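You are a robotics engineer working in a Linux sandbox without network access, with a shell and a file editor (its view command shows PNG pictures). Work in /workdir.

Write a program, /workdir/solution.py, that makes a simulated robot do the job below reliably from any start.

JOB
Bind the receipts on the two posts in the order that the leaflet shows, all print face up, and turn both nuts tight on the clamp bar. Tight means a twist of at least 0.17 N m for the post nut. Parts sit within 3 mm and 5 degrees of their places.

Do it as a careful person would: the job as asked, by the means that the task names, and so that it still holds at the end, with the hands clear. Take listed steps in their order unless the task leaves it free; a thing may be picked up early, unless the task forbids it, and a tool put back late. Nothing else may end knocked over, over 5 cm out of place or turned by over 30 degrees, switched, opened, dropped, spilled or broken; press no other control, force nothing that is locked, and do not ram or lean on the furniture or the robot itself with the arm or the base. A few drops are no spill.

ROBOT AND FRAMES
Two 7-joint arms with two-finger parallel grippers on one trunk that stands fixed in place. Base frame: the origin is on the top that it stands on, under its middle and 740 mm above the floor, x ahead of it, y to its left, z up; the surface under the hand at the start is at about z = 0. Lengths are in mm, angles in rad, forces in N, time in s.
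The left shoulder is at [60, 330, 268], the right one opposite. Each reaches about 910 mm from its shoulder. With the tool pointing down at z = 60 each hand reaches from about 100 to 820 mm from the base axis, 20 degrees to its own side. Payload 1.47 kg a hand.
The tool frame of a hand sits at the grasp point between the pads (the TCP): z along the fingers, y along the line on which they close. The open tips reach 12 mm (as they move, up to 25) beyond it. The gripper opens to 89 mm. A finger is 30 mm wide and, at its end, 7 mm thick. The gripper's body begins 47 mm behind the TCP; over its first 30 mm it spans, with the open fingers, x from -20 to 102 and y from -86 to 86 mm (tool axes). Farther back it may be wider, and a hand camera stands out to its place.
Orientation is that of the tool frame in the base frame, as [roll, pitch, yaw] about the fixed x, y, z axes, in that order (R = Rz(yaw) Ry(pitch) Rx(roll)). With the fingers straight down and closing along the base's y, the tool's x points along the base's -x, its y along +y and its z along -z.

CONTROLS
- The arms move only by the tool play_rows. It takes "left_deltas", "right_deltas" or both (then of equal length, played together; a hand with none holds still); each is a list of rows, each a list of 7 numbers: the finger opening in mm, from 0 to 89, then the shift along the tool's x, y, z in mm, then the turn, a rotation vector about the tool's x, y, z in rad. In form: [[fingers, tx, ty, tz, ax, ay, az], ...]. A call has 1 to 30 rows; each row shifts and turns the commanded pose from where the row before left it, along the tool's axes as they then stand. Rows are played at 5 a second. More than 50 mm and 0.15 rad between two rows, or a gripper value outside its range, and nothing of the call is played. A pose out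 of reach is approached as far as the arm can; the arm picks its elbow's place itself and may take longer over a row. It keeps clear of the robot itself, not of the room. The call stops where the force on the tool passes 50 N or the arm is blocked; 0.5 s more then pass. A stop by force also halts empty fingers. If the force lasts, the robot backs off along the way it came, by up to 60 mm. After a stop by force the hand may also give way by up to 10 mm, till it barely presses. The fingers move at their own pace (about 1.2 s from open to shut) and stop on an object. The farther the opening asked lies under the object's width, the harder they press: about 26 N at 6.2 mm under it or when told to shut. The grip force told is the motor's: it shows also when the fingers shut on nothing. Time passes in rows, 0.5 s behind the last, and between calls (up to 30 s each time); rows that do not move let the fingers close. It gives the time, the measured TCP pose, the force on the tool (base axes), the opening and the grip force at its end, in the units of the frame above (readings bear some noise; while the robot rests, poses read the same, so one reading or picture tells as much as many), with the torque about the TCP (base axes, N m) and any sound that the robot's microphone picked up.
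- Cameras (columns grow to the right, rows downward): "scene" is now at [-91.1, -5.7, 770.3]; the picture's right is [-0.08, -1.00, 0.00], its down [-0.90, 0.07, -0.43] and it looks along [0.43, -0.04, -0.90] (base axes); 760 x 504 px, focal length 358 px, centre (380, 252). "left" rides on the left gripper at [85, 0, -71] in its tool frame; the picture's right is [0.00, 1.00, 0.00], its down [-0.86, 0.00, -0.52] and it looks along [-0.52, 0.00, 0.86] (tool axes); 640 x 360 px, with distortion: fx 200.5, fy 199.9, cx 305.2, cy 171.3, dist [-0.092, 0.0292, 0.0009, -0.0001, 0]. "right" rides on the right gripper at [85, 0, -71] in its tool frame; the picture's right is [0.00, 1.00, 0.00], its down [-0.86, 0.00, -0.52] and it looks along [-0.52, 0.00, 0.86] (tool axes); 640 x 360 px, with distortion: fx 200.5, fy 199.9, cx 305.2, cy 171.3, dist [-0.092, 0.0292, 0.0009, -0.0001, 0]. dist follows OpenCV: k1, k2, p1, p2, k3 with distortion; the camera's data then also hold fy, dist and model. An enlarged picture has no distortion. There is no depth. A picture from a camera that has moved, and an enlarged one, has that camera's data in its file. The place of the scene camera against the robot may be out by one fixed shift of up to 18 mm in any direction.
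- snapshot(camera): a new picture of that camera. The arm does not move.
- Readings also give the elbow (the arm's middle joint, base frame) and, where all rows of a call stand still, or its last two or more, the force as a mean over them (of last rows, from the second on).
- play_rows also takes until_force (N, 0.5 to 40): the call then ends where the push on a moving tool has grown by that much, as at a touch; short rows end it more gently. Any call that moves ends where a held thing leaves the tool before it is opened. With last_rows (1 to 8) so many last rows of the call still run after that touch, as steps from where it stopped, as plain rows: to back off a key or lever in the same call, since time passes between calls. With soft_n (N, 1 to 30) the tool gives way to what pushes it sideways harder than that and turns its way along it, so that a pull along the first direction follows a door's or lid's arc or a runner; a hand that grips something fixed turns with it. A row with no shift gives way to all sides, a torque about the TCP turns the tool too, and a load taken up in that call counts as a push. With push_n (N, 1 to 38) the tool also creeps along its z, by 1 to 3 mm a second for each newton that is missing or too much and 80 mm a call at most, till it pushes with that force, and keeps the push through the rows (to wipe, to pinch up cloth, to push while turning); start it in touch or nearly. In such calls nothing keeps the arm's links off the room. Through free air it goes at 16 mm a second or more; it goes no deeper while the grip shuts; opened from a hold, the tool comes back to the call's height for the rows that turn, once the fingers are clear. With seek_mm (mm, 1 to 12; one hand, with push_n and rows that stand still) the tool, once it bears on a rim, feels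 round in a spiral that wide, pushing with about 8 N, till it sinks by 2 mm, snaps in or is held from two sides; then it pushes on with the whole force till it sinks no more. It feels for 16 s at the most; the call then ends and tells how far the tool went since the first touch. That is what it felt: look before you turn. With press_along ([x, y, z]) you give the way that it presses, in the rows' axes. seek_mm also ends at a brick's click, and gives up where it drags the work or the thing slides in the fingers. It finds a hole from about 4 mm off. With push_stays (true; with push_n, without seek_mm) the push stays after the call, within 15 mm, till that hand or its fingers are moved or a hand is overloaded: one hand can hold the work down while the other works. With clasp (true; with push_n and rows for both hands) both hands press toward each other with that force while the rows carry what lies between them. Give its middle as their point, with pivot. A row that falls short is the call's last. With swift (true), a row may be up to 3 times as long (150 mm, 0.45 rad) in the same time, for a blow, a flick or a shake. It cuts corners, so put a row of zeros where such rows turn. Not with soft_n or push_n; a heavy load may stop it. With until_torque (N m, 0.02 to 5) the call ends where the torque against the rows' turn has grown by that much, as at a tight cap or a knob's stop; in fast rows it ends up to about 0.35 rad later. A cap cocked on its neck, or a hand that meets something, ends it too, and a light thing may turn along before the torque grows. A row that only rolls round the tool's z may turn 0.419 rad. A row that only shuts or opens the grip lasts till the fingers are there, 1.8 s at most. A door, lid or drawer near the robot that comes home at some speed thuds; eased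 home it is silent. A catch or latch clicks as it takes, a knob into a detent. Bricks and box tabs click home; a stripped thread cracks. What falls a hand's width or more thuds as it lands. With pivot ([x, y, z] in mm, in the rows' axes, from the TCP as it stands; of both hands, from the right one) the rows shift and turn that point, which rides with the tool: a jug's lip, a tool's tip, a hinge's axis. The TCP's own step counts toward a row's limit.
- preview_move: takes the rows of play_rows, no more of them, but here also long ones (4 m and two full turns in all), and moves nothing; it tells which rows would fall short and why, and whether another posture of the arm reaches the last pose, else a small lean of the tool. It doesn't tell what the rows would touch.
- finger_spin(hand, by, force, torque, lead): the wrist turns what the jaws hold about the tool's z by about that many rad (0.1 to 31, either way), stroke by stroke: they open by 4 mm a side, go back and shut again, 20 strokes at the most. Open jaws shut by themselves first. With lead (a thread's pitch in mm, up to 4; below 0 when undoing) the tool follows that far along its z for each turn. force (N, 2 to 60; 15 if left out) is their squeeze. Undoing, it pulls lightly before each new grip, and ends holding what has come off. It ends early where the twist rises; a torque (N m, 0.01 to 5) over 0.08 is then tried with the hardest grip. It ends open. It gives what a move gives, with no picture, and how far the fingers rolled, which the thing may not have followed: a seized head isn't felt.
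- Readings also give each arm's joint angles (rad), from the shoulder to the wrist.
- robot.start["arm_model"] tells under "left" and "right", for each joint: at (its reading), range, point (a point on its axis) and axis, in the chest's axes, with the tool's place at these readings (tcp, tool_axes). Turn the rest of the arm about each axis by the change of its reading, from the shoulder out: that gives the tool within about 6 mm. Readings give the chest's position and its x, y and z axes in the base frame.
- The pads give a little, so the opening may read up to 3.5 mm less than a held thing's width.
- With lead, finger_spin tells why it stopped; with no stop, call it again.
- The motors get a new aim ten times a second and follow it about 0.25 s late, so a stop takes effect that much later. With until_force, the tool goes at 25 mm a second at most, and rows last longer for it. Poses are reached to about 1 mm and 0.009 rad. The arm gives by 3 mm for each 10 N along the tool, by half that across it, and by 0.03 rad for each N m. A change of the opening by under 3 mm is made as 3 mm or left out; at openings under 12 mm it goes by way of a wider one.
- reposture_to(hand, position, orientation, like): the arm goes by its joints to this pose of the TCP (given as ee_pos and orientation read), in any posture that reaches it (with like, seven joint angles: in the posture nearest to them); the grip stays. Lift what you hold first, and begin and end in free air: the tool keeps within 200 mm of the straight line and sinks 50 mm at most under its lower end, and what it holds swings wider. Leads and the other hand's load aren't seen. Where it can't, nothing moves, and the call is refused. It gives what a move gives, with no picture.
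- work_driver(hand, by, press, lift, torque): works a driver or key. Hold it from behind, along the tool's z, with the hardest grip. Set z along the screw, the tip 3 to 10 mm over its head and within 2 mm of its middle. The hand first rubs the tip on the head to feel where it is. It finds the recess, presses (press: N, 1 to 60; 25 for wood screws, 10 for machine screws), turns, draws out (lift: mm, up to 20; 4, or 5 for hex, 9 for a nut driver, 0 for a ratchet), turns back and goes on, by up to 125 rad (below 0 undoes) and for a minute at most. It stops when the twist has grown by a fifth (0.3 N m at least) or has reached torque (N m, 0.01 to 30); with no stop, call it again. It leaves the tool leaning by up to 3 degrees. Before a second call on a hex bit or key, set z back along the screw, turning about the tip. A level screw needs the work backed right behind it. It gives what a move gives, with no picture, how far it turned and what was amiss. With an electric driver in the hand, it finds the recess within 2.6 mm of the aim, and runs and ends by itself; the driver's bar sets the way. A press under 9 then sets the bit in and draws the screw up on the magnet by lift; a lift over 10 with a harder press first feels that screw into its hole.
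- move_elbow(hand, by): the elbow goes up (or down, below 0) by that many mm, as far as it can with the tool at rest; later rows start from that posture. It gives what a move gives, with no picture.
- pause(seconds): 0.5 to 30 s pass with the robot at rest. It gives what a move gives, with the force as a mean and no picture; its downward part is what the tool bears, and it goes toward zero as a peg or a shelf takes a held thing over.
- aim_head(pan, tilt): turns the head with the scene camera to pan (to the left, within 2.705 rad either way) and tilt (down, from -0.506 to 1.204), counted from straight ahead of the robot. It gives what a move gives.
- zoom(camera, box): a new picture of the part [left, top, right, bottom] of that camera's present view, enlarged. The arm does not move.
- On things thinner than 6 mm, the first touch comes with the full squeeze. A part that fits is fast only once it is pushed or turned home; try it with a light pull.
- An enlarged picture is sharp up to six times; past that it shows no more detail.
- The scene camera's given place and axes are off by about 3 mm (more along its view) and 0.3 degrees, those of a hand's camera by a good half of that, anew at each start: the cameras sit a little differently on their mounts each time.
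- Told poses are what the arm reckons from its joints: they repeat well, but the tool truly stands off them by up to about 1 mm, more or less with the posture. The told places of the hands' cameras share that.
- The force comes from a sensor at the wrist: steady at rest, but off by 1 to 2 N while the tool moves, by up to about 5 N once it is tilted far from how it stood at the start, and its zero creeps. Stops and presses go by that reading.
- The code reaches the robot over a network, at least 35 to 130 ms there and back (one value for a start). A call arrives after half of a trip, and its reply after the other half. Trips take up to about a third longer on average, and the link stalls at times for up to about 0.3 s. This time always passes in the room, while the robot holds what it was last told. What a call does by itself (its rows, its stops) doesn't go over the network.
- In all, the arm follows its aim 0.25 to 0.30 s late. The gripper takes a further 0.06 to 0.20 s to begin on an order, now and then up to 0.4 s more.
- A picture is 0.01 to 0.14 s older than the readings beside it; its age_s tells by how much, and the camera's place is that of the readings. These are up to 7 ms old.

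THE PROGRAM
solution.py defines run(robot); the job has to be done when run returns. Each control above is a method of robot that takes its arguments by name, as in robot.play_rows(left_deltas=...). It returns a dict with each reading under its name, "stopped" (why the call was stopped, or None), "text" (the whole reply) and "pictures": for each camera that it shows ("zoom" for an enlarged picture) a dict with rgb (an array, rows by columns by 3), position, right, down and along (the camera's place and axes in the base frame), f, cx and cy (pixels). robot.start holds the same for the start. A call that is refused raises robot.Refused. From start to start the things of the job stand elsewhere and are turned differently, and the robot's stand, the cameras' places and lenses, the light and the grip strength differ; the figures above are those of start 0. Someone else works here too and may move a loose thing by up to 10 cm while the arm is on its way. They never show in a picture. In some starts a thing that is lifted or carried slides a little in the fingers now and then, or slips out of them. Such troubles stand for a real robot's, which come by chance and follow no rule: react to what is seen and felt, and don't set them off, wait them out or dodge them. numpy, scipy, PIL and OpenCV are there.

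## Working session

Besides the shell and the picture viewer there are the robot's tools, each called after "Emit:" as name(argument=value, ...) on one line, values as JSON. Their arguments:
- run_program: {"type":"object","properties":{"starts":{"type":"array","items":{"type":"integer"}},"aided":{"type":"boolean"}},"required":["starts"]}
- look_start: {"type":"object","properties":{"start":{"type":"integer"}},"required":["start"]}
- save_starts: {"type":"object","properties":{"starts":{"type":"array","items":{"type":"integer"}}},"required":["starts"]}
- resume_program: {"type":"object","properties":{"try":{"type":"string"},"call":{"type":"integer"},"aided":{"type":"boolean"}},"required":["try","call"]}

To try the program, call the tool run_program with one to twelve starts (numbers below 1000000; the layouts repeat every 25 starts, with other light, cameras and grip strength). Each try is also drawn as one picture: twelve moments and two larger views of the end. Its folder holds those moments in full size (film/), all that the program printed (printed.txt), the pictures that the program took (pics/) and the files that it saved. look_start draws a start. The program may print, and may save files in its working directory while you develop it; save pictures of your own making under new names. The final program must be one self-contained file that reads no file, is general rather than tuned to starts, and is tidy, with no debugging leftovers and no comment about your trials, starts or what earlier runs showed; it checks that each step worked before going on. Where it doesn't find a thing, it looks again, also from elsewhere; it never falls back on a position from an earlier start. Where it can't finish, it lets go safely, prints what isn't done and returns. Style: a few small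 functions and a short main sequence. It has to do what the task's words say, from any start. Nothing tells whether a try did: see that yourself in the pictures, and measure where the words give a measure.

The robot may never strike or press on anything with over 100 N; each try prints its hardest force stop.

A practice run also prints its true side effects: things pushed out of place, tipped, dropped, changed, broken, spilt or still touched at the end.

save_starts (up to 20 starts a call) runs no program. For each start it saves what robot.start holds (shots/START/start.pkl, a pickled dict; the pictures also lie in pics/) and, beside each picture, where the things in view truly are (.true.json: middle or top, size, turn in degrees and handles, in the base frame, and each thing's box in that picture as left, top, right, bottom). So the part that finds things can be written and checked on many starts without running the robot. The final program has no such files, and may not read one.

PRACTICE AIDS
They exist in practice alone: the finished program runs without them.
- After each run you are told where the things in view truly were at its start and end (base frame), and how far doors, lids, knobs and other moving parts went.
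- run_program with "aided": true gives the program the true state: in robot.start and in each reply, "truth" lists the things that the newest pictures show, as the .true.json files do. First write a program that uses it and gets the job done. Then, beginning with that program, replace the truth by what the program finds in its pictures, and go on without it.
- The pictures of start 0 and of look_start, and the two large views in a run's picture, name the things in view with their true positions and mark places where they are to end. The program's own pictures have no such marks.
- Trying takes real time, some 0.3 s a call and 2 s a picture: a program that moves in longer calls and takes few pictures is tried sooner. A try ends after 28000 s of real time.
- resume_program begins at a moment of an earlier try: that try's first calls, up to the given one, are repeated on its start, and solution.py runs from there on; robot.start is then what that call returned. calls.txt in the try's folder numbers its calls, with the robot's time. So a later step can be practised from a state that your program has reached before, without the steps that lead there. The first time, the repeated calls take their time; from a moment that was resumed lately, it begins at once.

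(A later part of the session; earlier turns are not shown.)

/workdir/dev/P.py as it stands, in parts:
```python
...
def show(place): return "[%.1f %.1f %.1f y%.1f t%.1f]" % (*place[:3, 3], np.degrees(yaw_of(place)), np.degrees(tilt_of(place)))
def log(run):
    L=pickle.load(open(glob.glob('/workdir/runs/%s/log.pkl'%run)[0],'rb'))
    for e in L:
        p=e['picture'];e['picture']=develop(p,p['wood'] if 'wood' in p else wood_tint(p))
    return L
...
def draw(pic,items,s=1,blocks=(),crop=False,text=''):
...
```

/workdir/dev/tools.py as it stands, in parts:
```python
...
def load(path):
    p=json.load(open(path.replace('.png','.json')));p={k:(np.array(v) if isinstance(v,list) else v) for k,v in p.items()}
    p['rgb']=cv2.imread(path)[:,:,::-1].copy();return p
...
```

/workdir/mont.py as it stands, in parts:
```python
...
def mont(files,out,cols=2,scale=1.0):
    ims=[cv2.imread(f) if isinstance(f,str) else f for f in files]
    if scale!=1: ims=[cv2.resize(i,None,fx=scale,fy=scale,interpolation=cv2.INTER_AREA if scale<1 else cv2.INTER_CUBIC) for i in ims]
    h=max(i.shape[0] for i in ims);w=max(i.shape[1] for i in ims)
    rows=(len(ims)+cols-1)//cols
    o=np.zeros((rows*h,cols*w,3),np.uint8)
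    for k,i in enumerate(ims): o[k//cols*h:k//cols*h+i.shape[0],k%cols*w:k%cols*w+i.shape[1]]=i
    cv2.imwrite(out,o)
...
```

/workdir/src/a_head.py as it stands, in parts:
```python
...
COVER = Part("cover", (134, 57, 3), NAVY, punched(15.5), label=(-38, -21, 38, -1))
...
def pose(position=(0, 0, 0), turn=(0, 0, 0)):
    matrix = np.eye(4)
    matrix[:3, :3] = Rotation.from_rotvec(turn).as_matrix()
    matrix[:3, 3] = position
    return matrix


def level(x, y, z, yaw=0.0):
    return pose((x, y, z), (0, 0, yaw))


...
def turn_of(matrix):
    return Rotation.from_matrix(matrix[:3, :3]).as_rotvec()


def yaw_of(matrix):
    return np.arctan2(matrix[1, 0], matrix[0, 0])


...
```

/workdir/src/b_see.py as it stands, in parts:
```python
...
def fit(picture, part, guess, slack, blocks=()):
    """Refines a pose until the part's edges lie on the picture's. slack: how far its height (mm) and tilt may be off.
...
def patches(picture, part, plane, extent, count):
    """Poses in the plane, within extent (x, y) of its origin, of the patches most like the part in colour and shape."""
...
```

```bash
cd /workdir; cat src/c_move.py src/d_job.py src/z_debug.py build.py
```

```text
# ---------------------------------------------------------------- moving

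DOWN = pose(turn=(np.pi, 0, 0))     # turns a level frame into a tool frame with the fingers down
PARKED = [-0.3, -0.96, -0.39, 2.5, -0.32, 1.56, -0.53]
TRAVEL = 150                        # height of the TCP at which a held part clears the posts and the cartons


class Setback(Exception):
    """A step did not work out; it may when it is begun anew."""


def fingertip(opening):
    """How far the fingertips reach beyond the TCP."""
    return np.interp(opening, [0, 25, 40, 55, 62, 70, 89], [24.8, 25.2, 24, 22, 20.7, 18.7, 12.2])


def raised(place, by):
    return level(0, 0, by) @ place


def at_height(place, z):
    return raised(place, z - place[2, 3])


def rows_along(start, goals, opening, step, turn_step):
    rows = []
    for goal in goals:
        shift, turn = goal[:3, 3] - start[:3, 3], turn_of(inv(start) @ goal)
        count = int(max(np.linalg.norm(shift) / step, np.linalg.norm(turn) / turn_step)) + 1
        for i in range(count):
            axes = (start @ pose(turn=turn * i / count))[:3, :3]
            rows.append([float(value) for value in (opening, *shift @ axes / count, *turn / count)])
        start = goal
    return rows


class Arm:
    """One arm with its camera. tool is its measured pose, aim the commanded one, from which the rows go on."""

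    def __init__(self, robot, name):
        self.robot, self.name, self.side = robot, name, 1 if name == "left" else -1
        self.base = np.array([60, 330 * self.side])
        self.opening, self.parked, self.camera_shift = 89, False, np.zeros(3)
        self.read(robot.start)
        self.aim = self.tool
        self.lens, self.lens_tool = robot.start["pictures"][name], self.tool
        self.wood = wood_tint(self.lens)

    def read(self, reply):
        turn = Rotation.from_euler("xyz", reply[self.name + "_orientation"]).as_rotvec()
        self.tool = pose(reply[self.name + "_ee_pos"], turn)
        self.width, self.joints = reply[self.name + "_grip_width"], reply[self.name + "_joint angles"]
        self.reply = reply

    def move(self, *goals, step=45, **limits):
        """Moves straight from goal to goal. Tells whether it got to the last."""
        rows = rows_along(self.aim, goals, self.opening, step, 0.14) + [[self.opening] + [0] * 6]
        self.parked = False
        for first in range(0, len(rows), 30):
            self.read(self.robot.play_rows(**{self.name + "_deltas": rows[first:first + 30]}, **limits))
            if self.reply["stopped"] or "out of reach" in self.reply["text"]:
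                note("stop", self.reply["stopped"] or self.reply["text"][:300], self.tool[:3, 3], self.reply[self.name + "_ft_force"], self.reply[self.name + "_wrist_torque"])  #D
                self.aim = self.tool
                return False
        self.aim = goals[-1]
        return True

    def grip(self, opening):
        self.opening = float(opening)
        self.read(self.robot.play_rows(**{self.name + "_deltas": [[self.opening] + [0] * 6]}))

    def reposture(self, goal, like=None):
        angles = Rotation.from_matrix(goal[:3, :3]).as_euler("xyz")
        self.read(self.robot.reposture_to(hand=self.name, position=goal[:3, 3].tolist(), orientation=angles.tolist(),
                                          like=like or self.joints))
        self.aim = goal

    def park(self):
        if not self.parked:
            goal = level(200, 520 * self.side, 300) @ DOWN
            self.move(at_height(self.aim, max(self.aim[2, 3], TRAVEL)))
            self.move(*self.route(self.aim, goal))
            self.reposture(goal, PARKED)
            self.parked = True

    def bearing(self, place):
        x, y = place[:2, 3] - self.base
        return np.arctan2(y, x)

    def twist(self, place):
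        """How far the wrist is wound at this tool pose."""
        return wrap(yaw_of(place) - self.bearing(place))

    def route(self, start, goal):
        """Waypoints that keep off the arm's own base and turn the wrist the way it is free to."""
        yaws = [self.bearing(end) + self.twist(end) for end in (start, goal)]
        leans = [turn_of(level(0, 0, 0, -yaw) @ end @ DOWN) for yaw, end in zip(yaws, (start, goal))]
        nearest = min(300, *(np.linalg.norm(end[:2, 3] - self.base) + 40 for end in (start, goal)))
        points = []
        for share in (0.25, 0.5, 0.75):
            position, yaw, lean = (a + (b - a) * share for a, b in ((start[:3, 3], goal[:3, 3]), yaws, leans))
            out = position[:2] - self.base
            out *= max(1, nearest / np.linalg.norm(out))
            points.append(level(*(self.base + out), position[2], yaw) @ pose(turn=lean) @ DOWN)
        return points + [goal]

    def reaches(self, path):
        rows = rows_along(self.aim, path, self.opening, 1000, 4)
        try:
            return "every row is in reach" in self.robot.preview_move(**{self.name + "_deltas": rows})["text"]
        except self.robot.Refused:
            return False

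    def travel(self, goal):
        if not self.move(*self.route(self.aim, goal)):
            raise Setback("the %s hand was stopped on its way" % self.name)

    def look(self, points):
        """An enlarged picture of the space round these points."""
        box = box_round(self.lens, apply(self.lens_tool @ inv(self.tool), points))
        picture = self.robot.zoom(camera=self.name, box=box)["pictures"]["zoom"]
        position = picture["position"] + self.tool[:3, :3] @ self.camera_shift
        return develop(dict(picture, position=position), self.wood)

    def blocks(self):
        """The gripper, as boxes that hide things from its camera."""
        half, tip = self.width / 2, fingertip(self.width)
        boxes = [((-45, -65, -200), (45, 65, -46))]
        for side in (-1, 1):
            for x, outer, low in ((16, half + 12, tip + 1), (19, half + 44, tip - 36)):
                boxes.append(((-x, min(side * half, side * outer), -50), (x, max(side * half, side * outer), low)))
        return [(self.tool, low, high) for low, high in boxes]


class Head:
    """The scene camera, aimed at the middle of the top."""

    def __init__(self, robot):
        self.robot = robot
        robot.aim_head(pan=-0.15, tilt=1.15)
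        self.lens = robot.snapshot(camera="scene")["pictures"]["scene"]
        self.wood = wood_tint(self.lens)

    def look(self, points):
        return develop(self.robot.zoom(camera="scene", box=box_round(self.lens, points))["pictures"]["zoom"], self.wood)

    def blocks(self):
        return []


# ---------------------------------------------------------------- finding

GOOD = 0.5      # share of a part's edges that has to be found


class Job:
    """The robot, and what is known of the binder: the pose of its back and the parts on its posts."""

    def __init__(self, robot):
        self.robot, self.arms = robot, [Arm(robot, "right"), Arm(robot, "left")]
        self.head, self.binder, self.stack = Head(robot), None, []

    def park(self, but=None):
        for arm in self.arms:
            if arm is not but:
                arm.park()

    def height(self):
        return sum(part.size[2] for part, _ in self.stack)

    def seat(self, part):
        """The place of the next part, in the frame of the back."""
        return level(-6, 15.5 * (part is BAR), self.height() + part.size[2])

    def blocks(self, binder):
        """The stack, as boxes that hide things from a camera."""
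        return [as_block(part, binder @ seat) for part, seat in self.stack]


def calibrate(arm):
    """Finds how the camera sits on the hand, by where it sees the fingers."""
    picture = arm.look(space_round(FINGERS, arm.tool, 12))
    place, quality = fit(picture, FINGERS, arm.tool, (10, 0.002))
    note("calibrate", arm.name, quality, (inv(arm.tool) @ place)[:3, 3], keep("fingers", picture, part="fingers", place=place))  #D
    if quality > GOOD:
        arm.camera_shift = arm.camera_shift - (inv(arm.tool) @ place)[:3, 3]


def survey(job):
    """Cameras that overlook the top, each with the middle and the extent of its share: the head, then the hands."""
    job.park()
    yield job.head, level(240, -40, 0), (290, 450)
    for arm, x, y in ((0, 330, -450), (0, 280, -130), (1, 280, 130), (1, 330, 400)):
        arm = job.arms[arm]
        job.park(but=arm)
        arm.travel(level(x, y, 300) @ DOWN)
        yield arm, level(x - 30, y, 0), (240, 240)


def lying_height(part):
    return part.size[2] + 12 * (part.tab is not None or part is COVER)


def examine(camera, part, place):
    """The part's pose from an enlarged picture, or None if it is not there."""
    picture = camera.look(space_round(part, place, 30))
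    found = detect(picture, part, place, (35, 35), (0.003,) if part in (NUT, BACK) else (0.003, 0.15), camera.blocks(), count=2)
    note("examine", part.name, ["%.2f %s" % (q, show(p)) for q, p in found], keep("examine", picture, part=part.name, place=place, blocks=camera.blocks()))  #D
    return found[0][1] if found and found[0][0] > GOOD else None


def sightings(job, part):
    """Poses at which the part is seen. The survey goes on only as far as they are asked for."""
    for camera, middle, extent in survey(job):
        picture = camera.look(apply(middle, np.c_[box_corners(-1, -1, 1, 1) * extent, np.zeros(4)]))
        found = detect(picture, part, raised(middle, lying_height(part)), extent, (0.003,), camera.blocks())
        note("survey", part.name, ["%.2f %s" % (q, show(p)) for q, p in found], keep("survey", picture, part=part.name, plane=middle, extent=extent, blocks=camera.blocks()))  #D
        for quality, place in found:
            place = examine(camera, part, place) if quality > 0.3 else None
            if place is not None:
                yield place
                break


# ---------------------------------------------------------------- picking up

def holding(part, turn, offset=0, lean=0):
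    """A tool pose in the frame of the part, with the fingers along its long sides."""
    depth = {BAR: 7, NUT: 12, COVER: 3}.get(part, 6 if part.tab else 10) - 15 * np.sin(lean)
    tips = level(0, 0, -depth, turn) @ level(offset, 0, 0) @ DOWN @ pose(turn=(0, lean, 0))
    return tips @ pose((0, 0, -fingertip(part.size[1])))


def drawn_back(tool, by):
    return tool @ pose((0, 0, -by))


def hover(tool):
    return drawn_back(tool, (TRAVEL - tool[2, 3]) / -tool[2, 2])


def choices(job, part, place):
    """Hands and holds, the plainest first."""
    arms = sorted(job.arms, key=lambda arm: np.linalg.norm(place[:2, 3] - arm.base))
    turns = np.arange(0, 6.2, np.pi / 4 if part is NUT else np.pi)
    offsets = (0,) if part is NUT else (0, -25, 25) if part.tab else (0, -20, 20, -45)
    for lean in (0, 0.25, 0.45, 0.65):
        for offset in offsets:
            for arm in arms:
                for turn in sorted(turns, key=lambda turn: abs(arm.twist(place @ level(0, 0, 0, turn)))):
                    yield arm, (turn, offset, lean)


def choose(job, part, place, onward, failed):
    for arm, grasp in choices(job, part, place):
        hold = holding(part, *grasp)
        above = hover(place @ hold)
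        if (arm, grasp) not in failed and abs(arm.twist(above)) < 2.95:
            job.park(but=arm)
            if any(arm.reaches([*arm.route(arm.aim, above), place @ hold, above, *arm.route(above, path[0]), *path[1:]])
                   for path in onward(arm, hold)):
                return arm, grasp
    raise Setback("no hand reaches the " + part.name)


def take(arm, part, tool):
    """Goes down round the part, grips and lifts it. Tells whether it is in the hand."""
    width = part.size[1]
    arm.opening = width + 10
    arm.move(hover(tool), drawn_back(tool, 85))
    arm.move(raised(tool, 0), until_force=4)
    short = np.linalg.norm(arm.tool[:3, 3] - tool[:3, 3])
    if short < 2.5:
        arm.grip(width - 7)
    note("take", part.name, tool, "short", short, "width", arm.width)  #D
    if abs(arm.width - width) > 2.5:
        arm.grip(width + 10)
    arm.move(drawn_back(arm.aim, 25), step=12)
    arm.move(hover(tool), step=30)
    return abs(arm.width - width) < 2.5


def pick(job, part, onward):
    for place in sightings(job, part):
        failed, place = [], level(*place[:2, 3], lying_height(part), yaw_of(place))
        for _ in range(8):
            arm, grasp = choose(job, part, place, onward, failed)
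            hold = holding(part, *grasp)
            note("choose", arm.name, np.array(grasp))  #D
            arm.opening = 89
            arm.travel(hover(place @ hold))
            expected, place = place, examine(arm, part, place)
            if place is None:
                break
            change = inv(expected) @ place
            if part is NUT:
                place = level(*place[:3, 3], yaw_of(expected))
            elif np.linalg.norm(turn_of(change)) > 0.2:
                continue
            if take(arm, part, place @ hold):
                return arm, hold
            failed.append((arm, grasp))
    raise Setback("the %s could not be picked up" % part.name)


def in_hand(arm, part, hold):
    """The tool's pose in the frame of the held part, as the camera sees it."""
    guess = arm.tool @ inv(hold)
    picture = arm.look(space_round(part, guess, 8))
    place, quality = fit(picture, part, guess, (6, 0.15 if part is not NUT else 0.02), arm.blocks())
    note("in hand", quality, inv(guess) @ place, keep("held", picture, part=part.name, place=place, blocks=arm.blocks(), tool=arm.tool))  #D
    if quality < 0.35:
        raise Setback("the %s is not in the hand as it should be" % part.name)
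    return inv(place) @ arm.tool


# ---------------------------------------------------------------- binding

def viewpoint(tool, side):
    """From where the hand sees the binder beside what it holds."""
    ahead = level(*tool[:2, 3], TRAVEL, yaw_of(tool))
    return ahead @ level(-30, 105 * side, 0) @ inv(ahead) @ at_height(tool, TRAVEL)


def over_posts(job, part, seat, hold):
    return at_height(job.binder @ seat, job.binder[2, 3] + POSTS[0, 2] + part.size[2] + 5) @ hold


def ways_to(job, part, seat):
    def paths(arm, hold):
        goal = job.binder @ seat @ hold
        if abs(arm.twist(goal)) < 2.95:
            for side in (1, -1):
                yield [viewpoint(goal, side), at_height(goal, TRAVEL), goal]
    return paths


def measure_binder(job, arm, blocks=()):
    """Brings the pose of the back up to date. Returns the picture."""
    picture = arm.look(np.vstack([space_round(BACK, job.binder, 15), apply(job.binder, POSTS + (0, 0, 8))]))
    blocks = [*blocks, *arm.blocks()]
    top, seat = [(part, seat) for part, seat in [(BACK, np.eye(4))] + job.stack if part is not BAR][-1]
    guesses = [job.binder] + [patch @ inv(seat) for patch in patches(picture, top, job.binder @ seat, (60, 60), 1)]
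    fits = []
    for place in guesses:
        for _ in range(2):
            place = level(*place[:2, 3], 9, yaw_of(place))
            place, quality = fit(picture, BACK, place, (1.5, 0.002), blocks + job.blocks(place))
        fits.append((place, quality))
    place, quality = max(fits, key=lambda result: result[1])
    note("binder", ["%.2f %s" % (q, show(p)) for p, q in fits], keep("binder", picture, part=BACK.name, place=place, blocks=blocks + job.blocks(place), tool=arm.tool, n=len(job.stack)))  #D
    if quality < 0.3:
        raise Setback("the binder is not where it was")
    job.binder = place
    return picture


def seated(job, arm, part, seat):
    """Whether the part lies in its place on the posts."""
    posts = [(job.binder, (x - 5, y - 5, 0), (x + 5, y + 5, z)) for x, y, z in POSTS]
    picture = arm.look(space_round(part, job.binder @ seat, 15))
    place, quality = fit(picture, part, job.binder @ seat, (10, 0.05), arm.blocks() + posts)
    off = inv(job.binder @ seat) @ place
    note("seated", quality, off, keep("seated", picture, part=part.name, place=place, blocks=arm.blocks() + posts))  #D
    return quality > GOOD and np.abs(off[:3, 3]).max() < 3 and np.linalg.norm(turn_of(off)) < 0.06


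def as_block(part, place):
    rim = outline(part, 1)
    return place, (*rim.min(0), -part.size[2] - 0.5), (*rim.max(0), 0.3)


def line_up(job, arm, part, seat, hold, attempt):
    """Measures the held part and the posts, and brings its holes just over them."""
    paths = [path for path in ways_to(job, part, seat)(arm, hold) if arm.reaches(arm.route(arm.aim, path[0]) + path[1:])]
    if not paths:
        raise Setback("the posts are out of reach")
    arm.travel(paths[attempt % len(paths)][0])
    arm.reposture(arm.aim)
    hold = in_hand(arm, part, hold)
    measure_binder(job, arm, [as_block(part, arm.tool @ inv(hold))])
    above = over_posts(job, part, seat, hold)
    arm.move(at_height(above, TRAVEL), above)
    note("above, off by", (inv(job.binder) @ arm.tool @ inv(hold))[:3, 3] - (inv(job.binder) @ above @ inv(hold))[:3, 3])  #D
    return hold


def bind(job, part):
    seat = job.seat(part)
    arm, hold = pick(job, part, ways_to(job, part, seat))
    for attempt in range(4):
        hold = line_up(job, arm, part, seat, hold, attempt)
        above, goal = arm.aim, job.binder @ seat @ hold
        arm.move(raised(goal, {BAR: -1, COVER: 1.5}.get(part, 6 if part.tab else 0)), step=4, until_force=4)
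        sunk = above[2, 3] - arm.tool[2, 3] - 5
        note("sunk", sunk, "left", arm.tool[2, 3] - goal[2, 3])  #D
        if sunk > 8:
            break
        arm.move(at_height(above, TRAVEL))
    else:
        raise Setback("the %s does not go onto the posts" % part.name)
    arm.grip(part.size[1] + 8)
    arm.move(hover(arm.aim), step=25)
    job.stack.append((part, seat))
    arm.grip(89)
    measure_binder(job, arm)
    seated(job, arm, part, seat)


def set_aside(job, part, spot):
    def paths(arm, hold):
        yield [hover(spot @ hold), spot @ hold]
    arm, hold = pick(job, part, paths)
    arm.travel(hover(spot @ hold))
    arm.move(raised(spot @ hold, 20))
    arm.move(spot @ hold, until_force=4)
    arm.grip(part.size[1] + 10)
    arm.move(hover(arm.aim))


def run(robot):
    job = Job(robot)
    for arm in job.arms:
        calibrate(arm)
    job.binder = at_height(next(sightings(job, BACK)), 9)
    set_aside(job, COVER, level(200, 50, 3, -1.57))
    for part in LEAFLET_ORDER:
        bind(job, part)
    job.park()


import pickle, time
np.set_printoptions(precision=2, suppress=True, linewidth=200)
LOG, CALLS = [], [0, 0.0]


def show(place):
    return "[%.1f %.1f %.1f y%.1f t%.1f]" % (*place[:3, 3], np.degrees(yaw_of(place)), np.degrees(tilt_of(place)))


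def note(*items):
    print("%5.0f" % CALLS[1], *[show(i) if getattr(i, "shape", 0) == (4, 4) else "%.2f" % i if isinstance(i, (float, np.floating)) else i for i in items])


def keep(tag, picture, **more):
    LOG.append(dict(tag=tag, t=CALLS[1], picture={k: v for k, v in picture.items() if k != "smooth"}, **more))
    return len(LOG) - 1


class Spy:
    def __init__(self, robot):
        self.robot = robot

    def __getattr__(self, name):
        thing = getattr(self.robot, name)
        if name in ("start", "Refused"):
            return thing

        def call(**arguments):
            reply = thing(**arguments)
            CALLS[0] += 1
            CALLS[1] = reply.get("time", CALLS[1])
            return reply
        return call


plain_run = run


def run(robot):
    began = time.process_time()
    try:
        plain_run(Spy(robot))
    finally:
        pickle.dump(LOG, open("log.pkl", "wb"))
        print("end: robot time %.0f, calls %d, cpu %.0f" % (CALLS[1], CALLS[0], time.process_time() - began))
import sys,re
"""build.py [final | extra.py]"""
arg=sys.argv[1:] 
text=''.join(open('/workdir/src/'+f).read() for f in('a_head.py','b_see.py','c_move.py','d_job.py'))
if arg==['final']:
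    text=''.join(l for l in text.splitlines(True) if not l.rstrip().endswith('#D'))
else:
    text+=''.join('\n\n'+open(a).read() for a in arg)+open('/workdir/src/z_debug.py').read()
compile(text,'solution.py','exec')
open('/workdir/solution.py','w').write(text);print(len(text.splitlines()),'lines')
```

```bash
cd /workdir; cat dev/P.py dev/v.py dev/bench.py; cat runs/014_start0/printed.txt | head -60; ls shots; cat dev/lay.py; python -c "
import json
L=json.load(open('dev/layouts.json'))
print(type(L)); 
k=list(L)[0] if isinstance(L,dict) else 0
print(json.dumps(L[k])[:3000])"
```

```text
import sys,pickle,json,time,glob,re
sys.path.insert(0,'/workdir');sys.path.insert(0,'/workdir/dev')
exec(''.join(open('/workdir/src/'+f).read() for f in('a_head.py','b_see.py','c_move.py','d_job.py')))
from mont import mont
np.set_printoptions(precision=2,suppress=True,linewidth=170)
ALL={p.name.split()[0]:p for p in LEAFLET_ORDER};ALL.update(back=BACK,bar=BAR,nut=NUT)
def note(*a): pass
def keep(*a,**k): pass
def show(place): return "[%.1f %.1f %.1f y%.1f t%.1f]" % (*place[:3, 3], np.degrees(yaw_of(place)), np.degrees(tilt_of(place)))
def log(run):
    L=pickle.load(open(glob.glob('/workdir/runs/%s/log.pkl'%run)[0],'rb'))
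    for e in L:
        p=e['picture'];e['picture']=develop(p,p['wood'] if 'wood' in p else wood_tint(p))
    return L
def bgr(pic,s=1,gain=1.3): return cv2.convertScaleAbs(cv2.resize(np.ascontiguousarray(pic['rgb'][:,:,::-1]),None,fx=s,fy=s,interpolation=cv2.INTER_CUBIC),alpha=gain)
def dots(im,px,col,s=1):
    for u in (px+.5)*s-.5:
        if np.all(np.abs(u)<5000): cv2.circle(im,tuple(int(v*16) for v in u),12,col,-1,cv2.LINE_AA,4)
def draw(pic,items,s=1,blocks=(),crop=False,text=''):
    im=bgr(pic,s);Q=[]
    for part,T,q in items:
        e=visible_edges(part,apply(inv(T),pic['position']));X=apply(T,e[:,:3]);X=X[~hidden(X,pic['position'],blocks)]
        px=project(pic,X);Q.append(px*s);dots(im,px,(0,255,0) if q>.5 else (0,0,255),s)
        if len(px): cv2.putText(im,'%s %.2f'%(part.name[:6],q),tuple(int(v) for v in px.mean(0)*s),0,.45,(0,255,255),1)
    if crop and Q and len(np.vstack(Q)):
        Q=np.vstack(Q);a=np.maximum(Q.min(0)-15,0).astype(int);b=(Q.max(0)+15).astype(int);im=np.ascontiguousarray(im[a[1]:b[1],a[0]:b[0]])
    if text: cv2.putText(im,text,(4,16),0,.55,(0,255,255),2)
    return im
"""v.py RUN cols scale idx... : redo and draw logged fits"""
from P import *
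BY={p.name:p for p in(*LEAFLET_ORDER,BACK,NUT,FINGERS)}
try: BY.update({p.name:p for p in EXTRA})
except NameError: pass
def redo(e):
    part=BY[e['part']];pic=e['picture'];B=e.get('blocks',())
    if e['tag']=='examine': S=detect(pic,part,e['place'],(35,35),(0.003,) if part in (NUT, BACK) else (0.003, 0.15),B,count=2)[:1]
    elif e['tag']=='survey': S=detect(pic,part,raised(e['plane'],lying_height(part)),e['extent'],(.003,),B)
    else: S=[(1,e['place'])]
    return part,S
if __name__=='__main__':
    L=log(sys.argv[1]);ims=[];s=float(sys.argv[3])
    for i in map(int,sys.argv[4:]):
        e=L[i];part,S=redo(e);print(i,e['tag'],part.name,['%.2f %s'%(q,show(T)) for q,T in S],'f',e['picture']['f'])
        ims.append(draw(e['picture'],[(part,T,q) for q,T in S],s,e.get('blocks',()),text='%d %s'%(i,e['tag'])))
    mont(ims,'view/a.png',int(sys.argv[2]))
"""convergence of detect on close views, from disturbed planes"""
from P import *
import os
BY={p.name:p for p in(*LEAFLET_ORDER,BACK,NUT)}
def cases():
    C=[]
    for r in sys.argv[2:]:
      for d in sorted(glob.glob('runs/'+r)):
        for i,e in enumerate(log(d[5:])):
            if e['tag']=='examine': parts,T=[BY[e['part']]],e['place']
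            elif 'truth' in e:
                t=e['truth'];parts=[p for p in ALL.values() if p.name.split()[-1]==t['name'].split()[-1]];T=level(*t['centre'][:2],12,np.radians(t['yaw']))
            else: continue
            if not re.search(sys.argv[1],parts[0].name): continue
            C.append((d[5:],i,e,parts,level(*T[:3,3],yaw_of(T))))
    return C
cache='/tmp/bench.pkl';K=pickle.load(open(cache,'rb')) if os.path.exists(cache) else {}
rng=np.random.default_rng(0);tot={};t0=time.time()
for d,i,e,parts,T in cases():
    R=[]
    if (d,i) in K: parts=[BY[K[d,i][2]]]
    for p in parts:
      for k in range(4 if len(parts)==1 else 1):
        G=T@level(*rng.uniform(-10,10,2),rng.uniform(-6,6),rng.uniform(-.2,.2))
        S=detect(e['picture'],p,G,(35,35),(.003,) if p in(NUT,BACK) else (.003,.15),e['blocks'],count=1)
        R.append((*S[0],p.name) if S else (0,G,p.name))
    b=max(R+([K[d,i]] if (d,i) in K else []),key=lambda r:r[0]);K[d,i]=b
    if b[0]<.55 or len(parts)>1: continue
    ok=[r[0]>.5 and np.abs(r[1][:3,3]-b[1][:3,3]).max()<(3 if e['picture']['f']>1200 else 1.2) for r in R]
    t=tot.setdefault(b[2].split()[-1],[0,0,[]]);t[0]+=sum(ok);t[1]+=len(ok);t[2]+=[r[0] for r in R]
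    if not all(ok): print(d,i,b[2],'best %.2f'%b[0],show(b[1]),['%.2f %s'%(r[0],show(inv(b[1])@r[1])) for r,o in zip(R,ok) if not o][:2])
pickle.dump(K,open(cache,'wb'));print({k:(v[0],v[1],round(float(np.mean(v[2])),2)) for k,v in tot.items()},'%.0fs'%(time.time()-t0))
    1 calibrate right 0.99 [ 1.68 -3.3  -1.13] 0
    1 calibrate left 0.98 [ 3.28 -1.14 -2.59] 1
   17 survey binder back ['0.99 [317.7 -75.7 -2.8 y90.7 t0.0]', '0.50 [454.7 -10.4 8.4 y69.8 t0.0]', '0.25 [317.5 -43.1 -3.1 y90.7 t0.0]'] 2
   17 examine binder back ['0.71 [318.0 -75.6 -3.3 y90.6 t0.2]', '0.15 [317.4 -40.3 -3.2 y90.8 t0.0]'] 3
   17 survey cover ['0.90 [455.2 -22.7 9.9 y-110.4 t0.0]', '0.43 [299.3 -65.0 15.7 y89.9 t0.0]', '0.38 [461.3 5.1 14.1 y68.5 t0.0]'] 4
   17 examine cover ['0.33 [464.6 5.0 9.2 y70.6 t3.4]', '0.31 [454.1 -22.7 9.3 y68.4 t0.0]'] 5
   17 examine cover ['0.24 [301.6 -65.0 12.7 y89.9 t0.0]', '0.20 [332.7 -83.4 9.5 y-90.6 t10.6]'] 6
   17 examine cover ['0.32 [461.1 5.1 14.4 y68.4 t0.0]', '0.24 [450.5 -22.6 13.9 y68.4 t0.0]'] 7
   21 survey cover [] 8
   24 survey cover ['0.39 [294.6 -53.2 -3.1 y90.6 t0.0]', '0.10 [326.5 -57.8 9.6 y-89.3 t0.0]', '0.06 [326.9 -91.7 9.9 y-89.3 t0.0]'] 9
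   24 examine cover ['0.14 [323.4 -79.7 -8.3 y-89.3 t0.0]', '0.05 [314.4 -51.2 -3.4 y95.6 t0.0]'] 10
   33 survey cover ['0.21 [292.9 -54.7 13.5 y82.5 t0.0]', '0.13 [326.2 -88.7 9.6 y90.6 t0.0]', '0.06 [326.9 -56.0 15.5 y-89.4 t0.0]'] 11
   36 survey cover [] 12
end: robot time 36, calls 28, cpu 4
Traceback (most recent call last):
  File "solution.py", line 780, in run
    plain_run(Spy(robot))
    ~~~~~~~~~^^^^^^^^^^^^
  File "solution.py", line 733, in run
    set_aside(job, COVER, level(200, 50, 3, -1.57))
    ~~~~~~~~~^^^^^^^^^^^^^^^^^^^^^^^^^^^^^^^^^^^^^^
  File "solution.py", line 720, in set_aside
    arm, hold = pick(job, part, paths)
                ~~~~^^^^^^^^^^^^^^^^^^
  File "solution.py", line 610, in pick
    raise Setback("the %s could not be picked up" % part.name)
<run_path>.Setback: the cover could not be picked up
0
1
10
11
12
13
14
15
16
17
18
19
2
20
21
22
23
24
25
26
27
28
29
3
30
31
32
33
34
35
36
37
38
39
4
5
6
7
8
9
import json,numpy as np,cv2,sys
sys.path.insert(0,'/workdir')
from mont import mont
L=json.load(open('/workdir/dev/layouts.json'))
print(type(L),str(L[0] if isinstance(L,list) else L['0'])[:600])
<class 'list'>
[["binder back", [305.0, -68.0, 44.0], 91.0], ["receipt wad", [306.0, 291.0, 6.0], -82.0], ["tab divider", [309.0, -259.0, 13.0], -88.0], ["receipt wad", [133.0, 201.0, 6.0], -93.0], ["tab divider", [479.0, -254.0, 13.0], -88.0], ["receipt wad", [443.0, 196.0, 6.0], -85.0], ["tab divider", [224.0, -261.0, 13.0], -88.0], ["receipt wad", [140.0, -77.0, 6.0], -158.0], ["tab divider", [394.0, -256.0, 13.0], -88.0], ["binder cover", [449.0, -15.0, 11.0], -107.0], ["clamp bar", [377.0, 24.0, 5.0], -91.0], ["post nut", [40.0, -223.0, 8.0], 110.0], ["post nut", [308.0, 115.0, 8.0], 137.0]]
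```

View /workdir/start0/pics/000_scene.png

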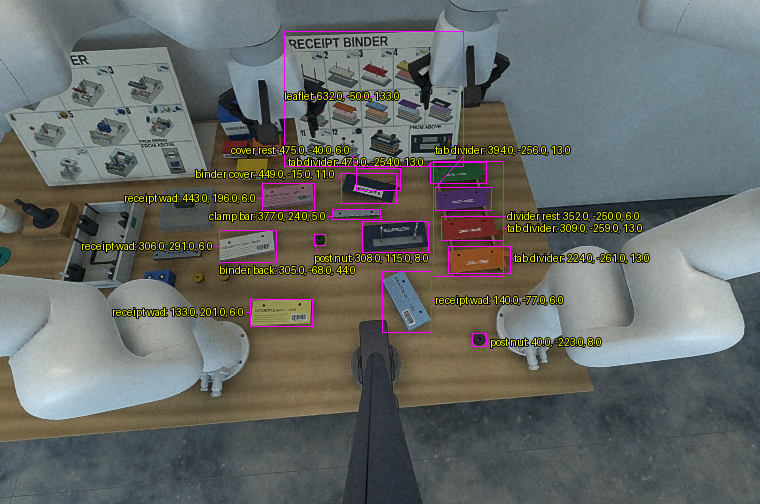

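```bash
cd /workdir; cat mont.py; ls shots/1 shots/1/pics; python - <<'E'
import json,cv2,numpy as np
from mont import mont
L=json.load(open('dev/layouts.json'))
for i,l in enumerate(L):
    d={}
    for n,p,y in l: d.setdefault(n.split()[-1],[]).append('(%d,%d,%d|%d)'%(*p,y))
    print(i,'back',*d.get('back',[]),'cover',*d.get('cover',[]),'bar',*d.get('bar',[]),'nut',*d.get('nut',[]))
t=json.load(open('shots/1/pics/000_scene.true.json'))
print(json.dumps(t)[:1500])
E
```

```text
import sys,cv2,numpy as np
def mont(files,out,cols=2,scale=1.0):
    ims=[cv2.imread(f) if isinstance(f,str) else f for f in files]
    if scale!=1: ims=[cv2.resize(i,None,fx=scale,fy=scale,interpolation=cv2.INTER_AREA if scale<1 else cv2.INTER_CUBIC) for i in ims]
    h=max(i.shape[0] for i in ims);w=max(i.shape[1] for i in ims)
    rows=(len(ims)+cols-1)//cols
    o=np.zeros((rows*h,cols*w,3),np.uint8)
    for k,i in enumerate(ims): o[k//cols*h:k//cols*h+i.shape[0],k%cols*w:k%cols*w+i.shape[1]]=i
    cv2.imwrite(out,o)
if __name__=='__main__':
    mont(sys.argv[4:],sys.argv[1],int(sys.argv[2]),float(sys.argv[3]))
shots/1:
pics
start.pkl

shots/1/pics:
000_left.json
000_left.png
000_left.true.json
000_right.json
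000_right.png
000_right.true.json
000_scene.json
000_scene.png
000_scene.true.json
0 back (305,-68,44|91) cover (449,-15,11|-107) bar (377,24,5|-91) nut (40,-223,8|110) (308,115,8|137)
1 back (351,-122,44|-85) cover (370,40,14|-19) bar (221,-28,5|-37) nut (198,71,8|76) (258,-115,8|-63)
2 back (305,-153,44|-82) cover (303,16,14|-82) bar (93,-146,5|-149) nut (214,-111,8|-170) (171,21,8|-59)
3 back (69,-188,44|94) cover (275,-328,15|165) bar (350,2,5|4) nut (262,-45,8|35) (224,-127,8|-94)
4 back (307,-63,44|-93) cover (403,182,9|35) bar (417,98,5|-89) nut (208,-100,8|20) (397,-82,8|-35)
5 back (304,-145,44|-90) cover (464,-278,13|89) bar (377,-44,5|97) nut (220,-164,8|-135) (254,-26,8|-102)
6 back (302,-19,44|94) cover (250,-290,15|-85) bar (385,45,5|-104) nut (264,265,8|116) (85,119,8|-162)
7 back (241,-26,44|76) cover (387,194,14|109) bar (327,-58,5|-97) nut (-21,-98,8|-76) (419,-148,8|36)
8 back (240,-14,44|38) cover (385,-98,14|78) bar (318,101,5|5) nut (118,-22,8|-91) (23,-134,8|-2)
9 back (290,-52,44|-91) cover (277,236,14|61) bar (451,60,5|-8) nut (283,69,8|-39) (157,-131,8|-55)
10 back (259,-60,44|65) cover (432,-26,12|45) bar (423,-44,5|87) nut (103,-218,8|-116) (110,-45,8|36)
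11 back (292,-57,44|-91) cover (353,118,14|-58) bar (180,-37,5|-108) nut (401,-11,8|25) (217,-357,8|-160)
12 back (317,-342,44|-85) cover (161,-476,15|-26) bar (401,-309,5|-88) nut (155,-330,8|178) (225,-309,8|95)
13 back (306,44,44|84) cover (203,-202,15|-79) bar (63,-123,5|-139) nut (98,1,8|-113) (218,60,8|13)
14 back (234,-293,44|168) cover (262,2,14|47) bar (378,-185,5|-114) nut (353,-315,8|-2) (263,-203,8|-30)
15 back (323,-72,44|-88) cover (256,191,14|68) bar (399,-93,5|-76) nut (155,-41,8|-92) (116,-141,8|-90)
16 back (305,31,44|83) cover (426,-260,15|-167) bar (204,21,5|-112) nut (111,6,8|-43) (90,-186,8|60)
17 back (194,-17,44|-34) cover (379,-184,15|-109) bar (374,101,5|174) nut (197,-304,8|-111) (21,111,8|-25)
18 back (325,-52,44|138) cover (479,-325,11|96) bar (130,-3,5|72) nut (196,52,8|162) (486,-135,8|10)
19 back (274,-62,44|-64) cover (427,-293,15|-16) bar (101,-36,5|-88) nut (154,-231,8|-143) (159,-57,8|-51)
20 back (336,-80,44|-101) cover (433,166,14|-75) bar (155,-146,5|-164) nut (380,38,8|76) (38,-184,8|126)
21 back (216,-320,44|-68) cover (272,-569,15|155) bar (326,-313,5|-94) nut (377,-385,8|-38) (254,-162,8|175)
22 back (295,33,44|101) cover (325,-291,15|-145) bar (365,-95,5|19) nut (260,157,8|-85) (83,-73,8|52)
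23 back (325,-19,44|-88) cover (149,-32,14|-154) bar (395,-57,5|-83) nut (136,78,8|-143) (153,-223,8|-179)
24 back (334,-267,44|0) cover (376,-453,15|-139) bar (395,-372,9|-176) nut (317,-160,8|167) (378,-150,8|33)
{"time_s": 0.0, "things": [{"name": "binder back", "centre": [351.0, -122.0, 44.0], "size": [156.0, 70.0, 87.0], "yaw": -85.0, "tilt": 0, "foot_top_z": [0.0, 87.0], "box": [335, 196, 393, 240]}, {"name": "receipt wad", "centre": [388.0, 88.0, 6.0], "size": [130.0, 55.0, 12.0], "yaw": -100.0, "tilt": 0, "foot_top_z": [0.0, 12.0], "box": [269, 220, 300, 243]}, {"name": "tab divider", "centre": [279.0, -296.0, 13.0], "size": [144.0, 55.0, 2.0], "yaw": -94.0, "tilt": 0, "foot_top_z": [12.0, 14.0], "box": [402, 211, 450, 237]}, {"name": "receipt wad", "centre": [159.0, 152.0, 6.0], "size": [130.0, 55.0, 12.0], "yaw": -178.0, "tilt": 0, "foot_top_z": [0.0, 12.0], "box": [269, 284, 303, 339]}, {"name": "tab divider", "centre": [449.0, -306.0, 13.0], "size": [144.0, 55.0, 2.0], "yaw": -94.0, "tilt": 0, "foot_top_z": [12.0, 14.0], "box": [386, 167, 433, 190]}, {"name": "receipt wad", "centre": [484.0, 111.0, 6.0], "size": [130.0, 55.0, 12.0], "yaw": -87.0, "tilt": 0, "foot_top_z": [0.0, 12.0], "box": [254, 192, 301, 221]}, {"name": "tab divider", "centre": [194.0, -290.0, 13.0], "size": [144.0, 55.0, 2.0], "yaw": -94.0, "tilt": 0, "foot_top_z": [12.0, 14.0], "box": [411, 236, 461, 263]}, {"name": "receipt wad", "centre": [295.0, 155.0, 6.0], "size": [130.0, 55.0, 12.0], "yaw": -100.0, "tilt": 0, "foot_top_z": [0.0, 12.0], "box": [250, 252, 299, 279]}, {"name": "tab divider", "centre": [364.0, -301.0, 13.0], "size": [144.0, 55.0, 2.0], "yaw": -94.0, "tilt": 0, "foot_top_z": [12.0, 14.0
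```

```bash
cd /workdir; python - <<'E'
import cv2
from mont import mont
ims=[]
for i in range(25):
    im=cv2.imread(f'shots/{i}/pics/000_scene.png')[110:400,190:580].copy()
    cv2.putText(im,str(i),(4,20),0,.7,(0,255,255),2);ims.append(cv2.convertScaleAbs(im,alpha=1.2))
mont(ims[1:13],'view/a.png',4);mont(ims[13:25],'view/b.png',4)
E
```

```text
(no output)
```

View /workdir/view/a.png

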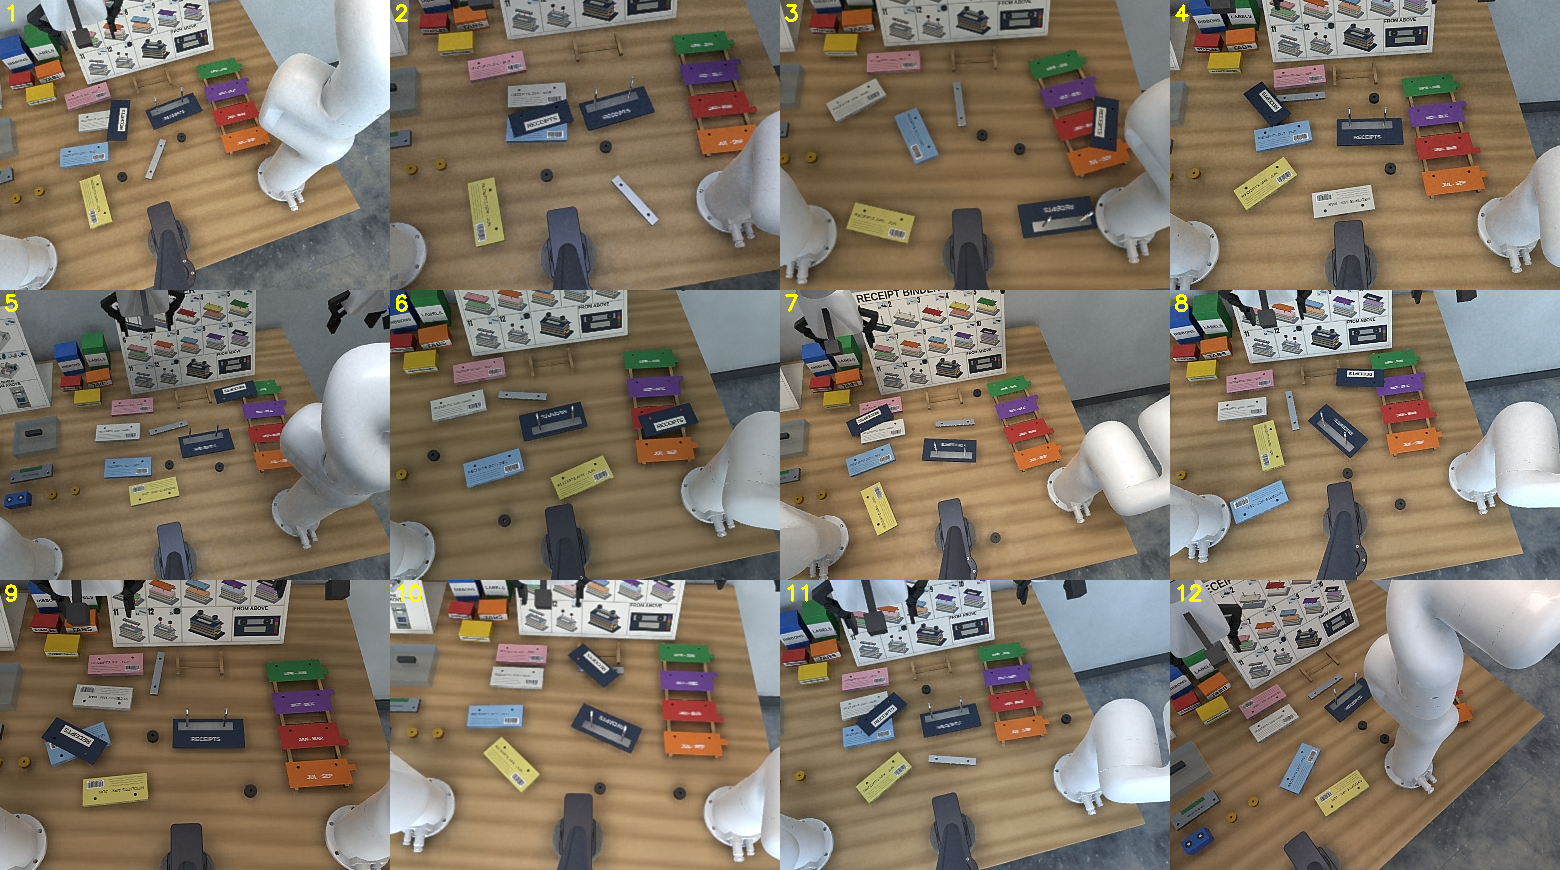

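View /workdir/view/b.png

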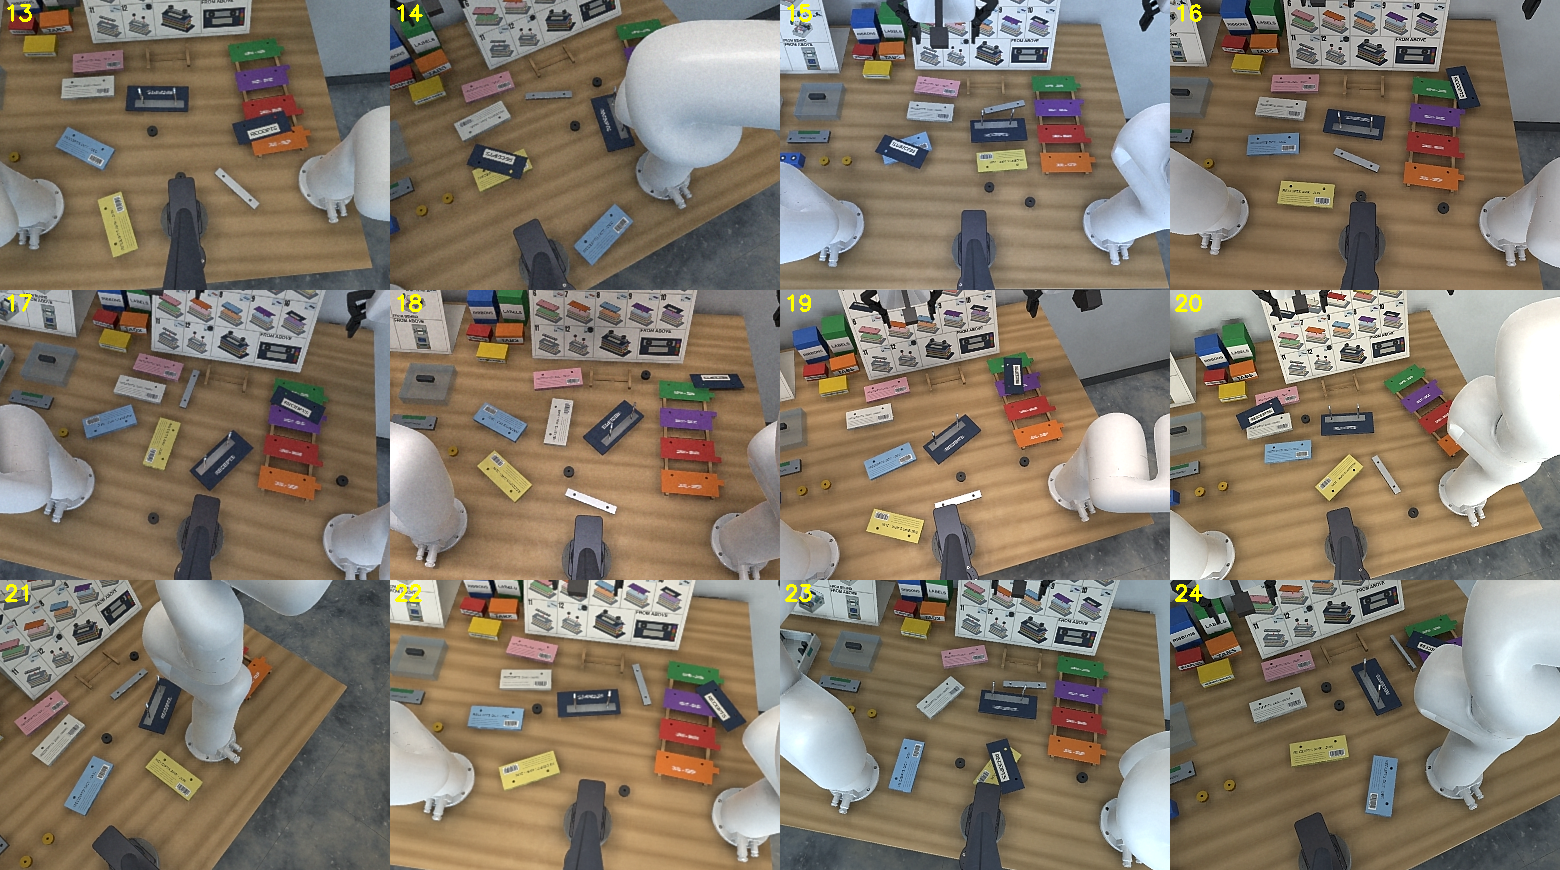

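```bash
cd /workdir; cat > /tmp/t.py <<'E'
import sys;sys.path.insert(0,'/workdir/dev')
from P import *
L=log('014*');e=L[5];pic=e['picture']
print(show(e['place']),pic['f'],pic['rgb'].shape)
for patch in patches(pic,COVER,e['place'],(35,35),2):
    print('patch',show(patch))
    for turn in(0,np.pi):
        T=patch@level(0,0,0,turn)
        for k in range(4):
            T,q=fit(pic,COVER,T,(10,.15));print('  ',k,'%.2f'%q,show(T))
E
python /tmp/t.py; python dev/v.py '014*' 2 1 4 5
```

```text
[455.2 -22.7 9.9 y-110.4 t0.0] 2723.3 (504, 760, 3)
patch [453.3 -22.0 9.9 y-110.4 t0.0]
   0 0.20 [460.6 -23.2 0.4 y-107.1 t6.4]
   1 0.18 [460.7 -23.2 0.3 y-107.0 t6.4]
   2 0.18 [460.7 -23.2 0.3 y-107.0 t6.4]
   3 0.18 [460.7 -23.2 0.3 y-107.0 t6.4]
   0 0.10 [459.8 -23.1 0.9 y72.8 t6.3]
   1 0.12 [460.1 -23.1 0.5 y72.9 t6.5]
   2 0.12 [460.3 -23.1 0.4 y72.9 t6.5]
   3 0.12 [460.1 -23.1 0.5 y72.9 t6.5]
patch [467.0 9.2 9.9 y-114.4 t0.0]
   0 0.10 [469.3 5.6 5.6 y-110.1 t3.6]
   1 0.14 [473.0 5.0 0.3 y-111.0 t2.7]
   2 0.09 [476.0 4.7 -3.9 y-111.7 t2.2]
   3 0.11 [476.9 4.4 -5.5 y-112.7 t2.7]
   0 0.33 [464.6 5.0 9.2 y70.6 t3.4]
   1 0.37 [465.4 4.8 8.2 y71.1 t4.0]
   2 0.28 [466.9 4.8 6.2 y71.4 t4.4]
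   3 0.26 [467.5 4.8 5.3 y71.5 t4.7]
4 survey cover ['0.90 [455.2 -22.7 9.9 y-110.4 t0.0]', '0.43 [299.3 -65.0 15.7 y89.9 t0.0]', '0.38 [461.3 5.1 14.1 y68.5 t0.0]'] f 594.6
5 examine cover ['0.33 [464.6 5.0 9.2 y70.6 t3.4]'] f 2723.3
```

View /workdir/view/a.png

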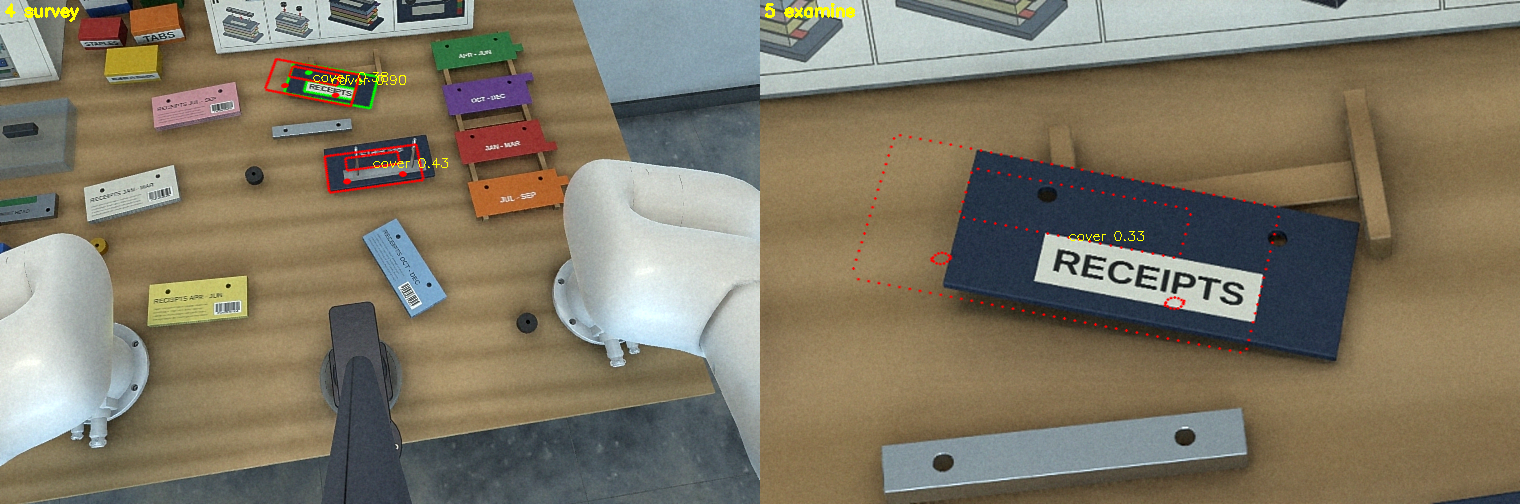

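```bash
cd /workdir; cat > /tmp/t.py <<'E'
import sys;sys.path.insert(0,'/workdir/dev')
from P import *
L=log('014*');e=L[5];pic=e['picture']
patch=next(patches(pic,COVER,e['place'],(35,35),2))
T,q=fit(pic,COVER,patch,(10,.15));print(turn_of(level(0,0,0,-yaw_of(T))@T))
im=draw(pic,[(COVER,T,q)],2,crop=True)
T2,q2=fit(pic,COVER,patch@pose(turn=(0,0.12,0)),(10,.15));print(q2,show(T2),turn_of(level(0,0,0,-yaw_of(T2))@T2))
T3,q3=fit(pic,COVER,patch@pose(turn=(0,-0.12,0)),(10,.15));print(q3,show(T3),turn_of(level(0,0,0,-yaw_of(T3))@T3))
mont([im],'view/a.png',1)
E
python /tmp/t.py; grep -o '"name": "binder cover[^}]*' shots/0/pics/000_scene.true.json
```

```text
[ 0.01  0.11 -0.  ]
0.88772637 [461.9 -23.6 0.0 y-106.7 t7.2] [-0.04  0.12  0.  ]
0.88838416 [461.9 -23.6 0.1 y-106.8 t7.2] [-0.04  0.12  0.  ]
"name": "binder cover", "centre": [449.0, -15.0, 11.0], "size": [134.0, 57.0, 3.0], "yaw": -107.0, "tilt": 7, "foot_top_z": [0.0, 21.0], "box": [341, 173, 396, 203]
```

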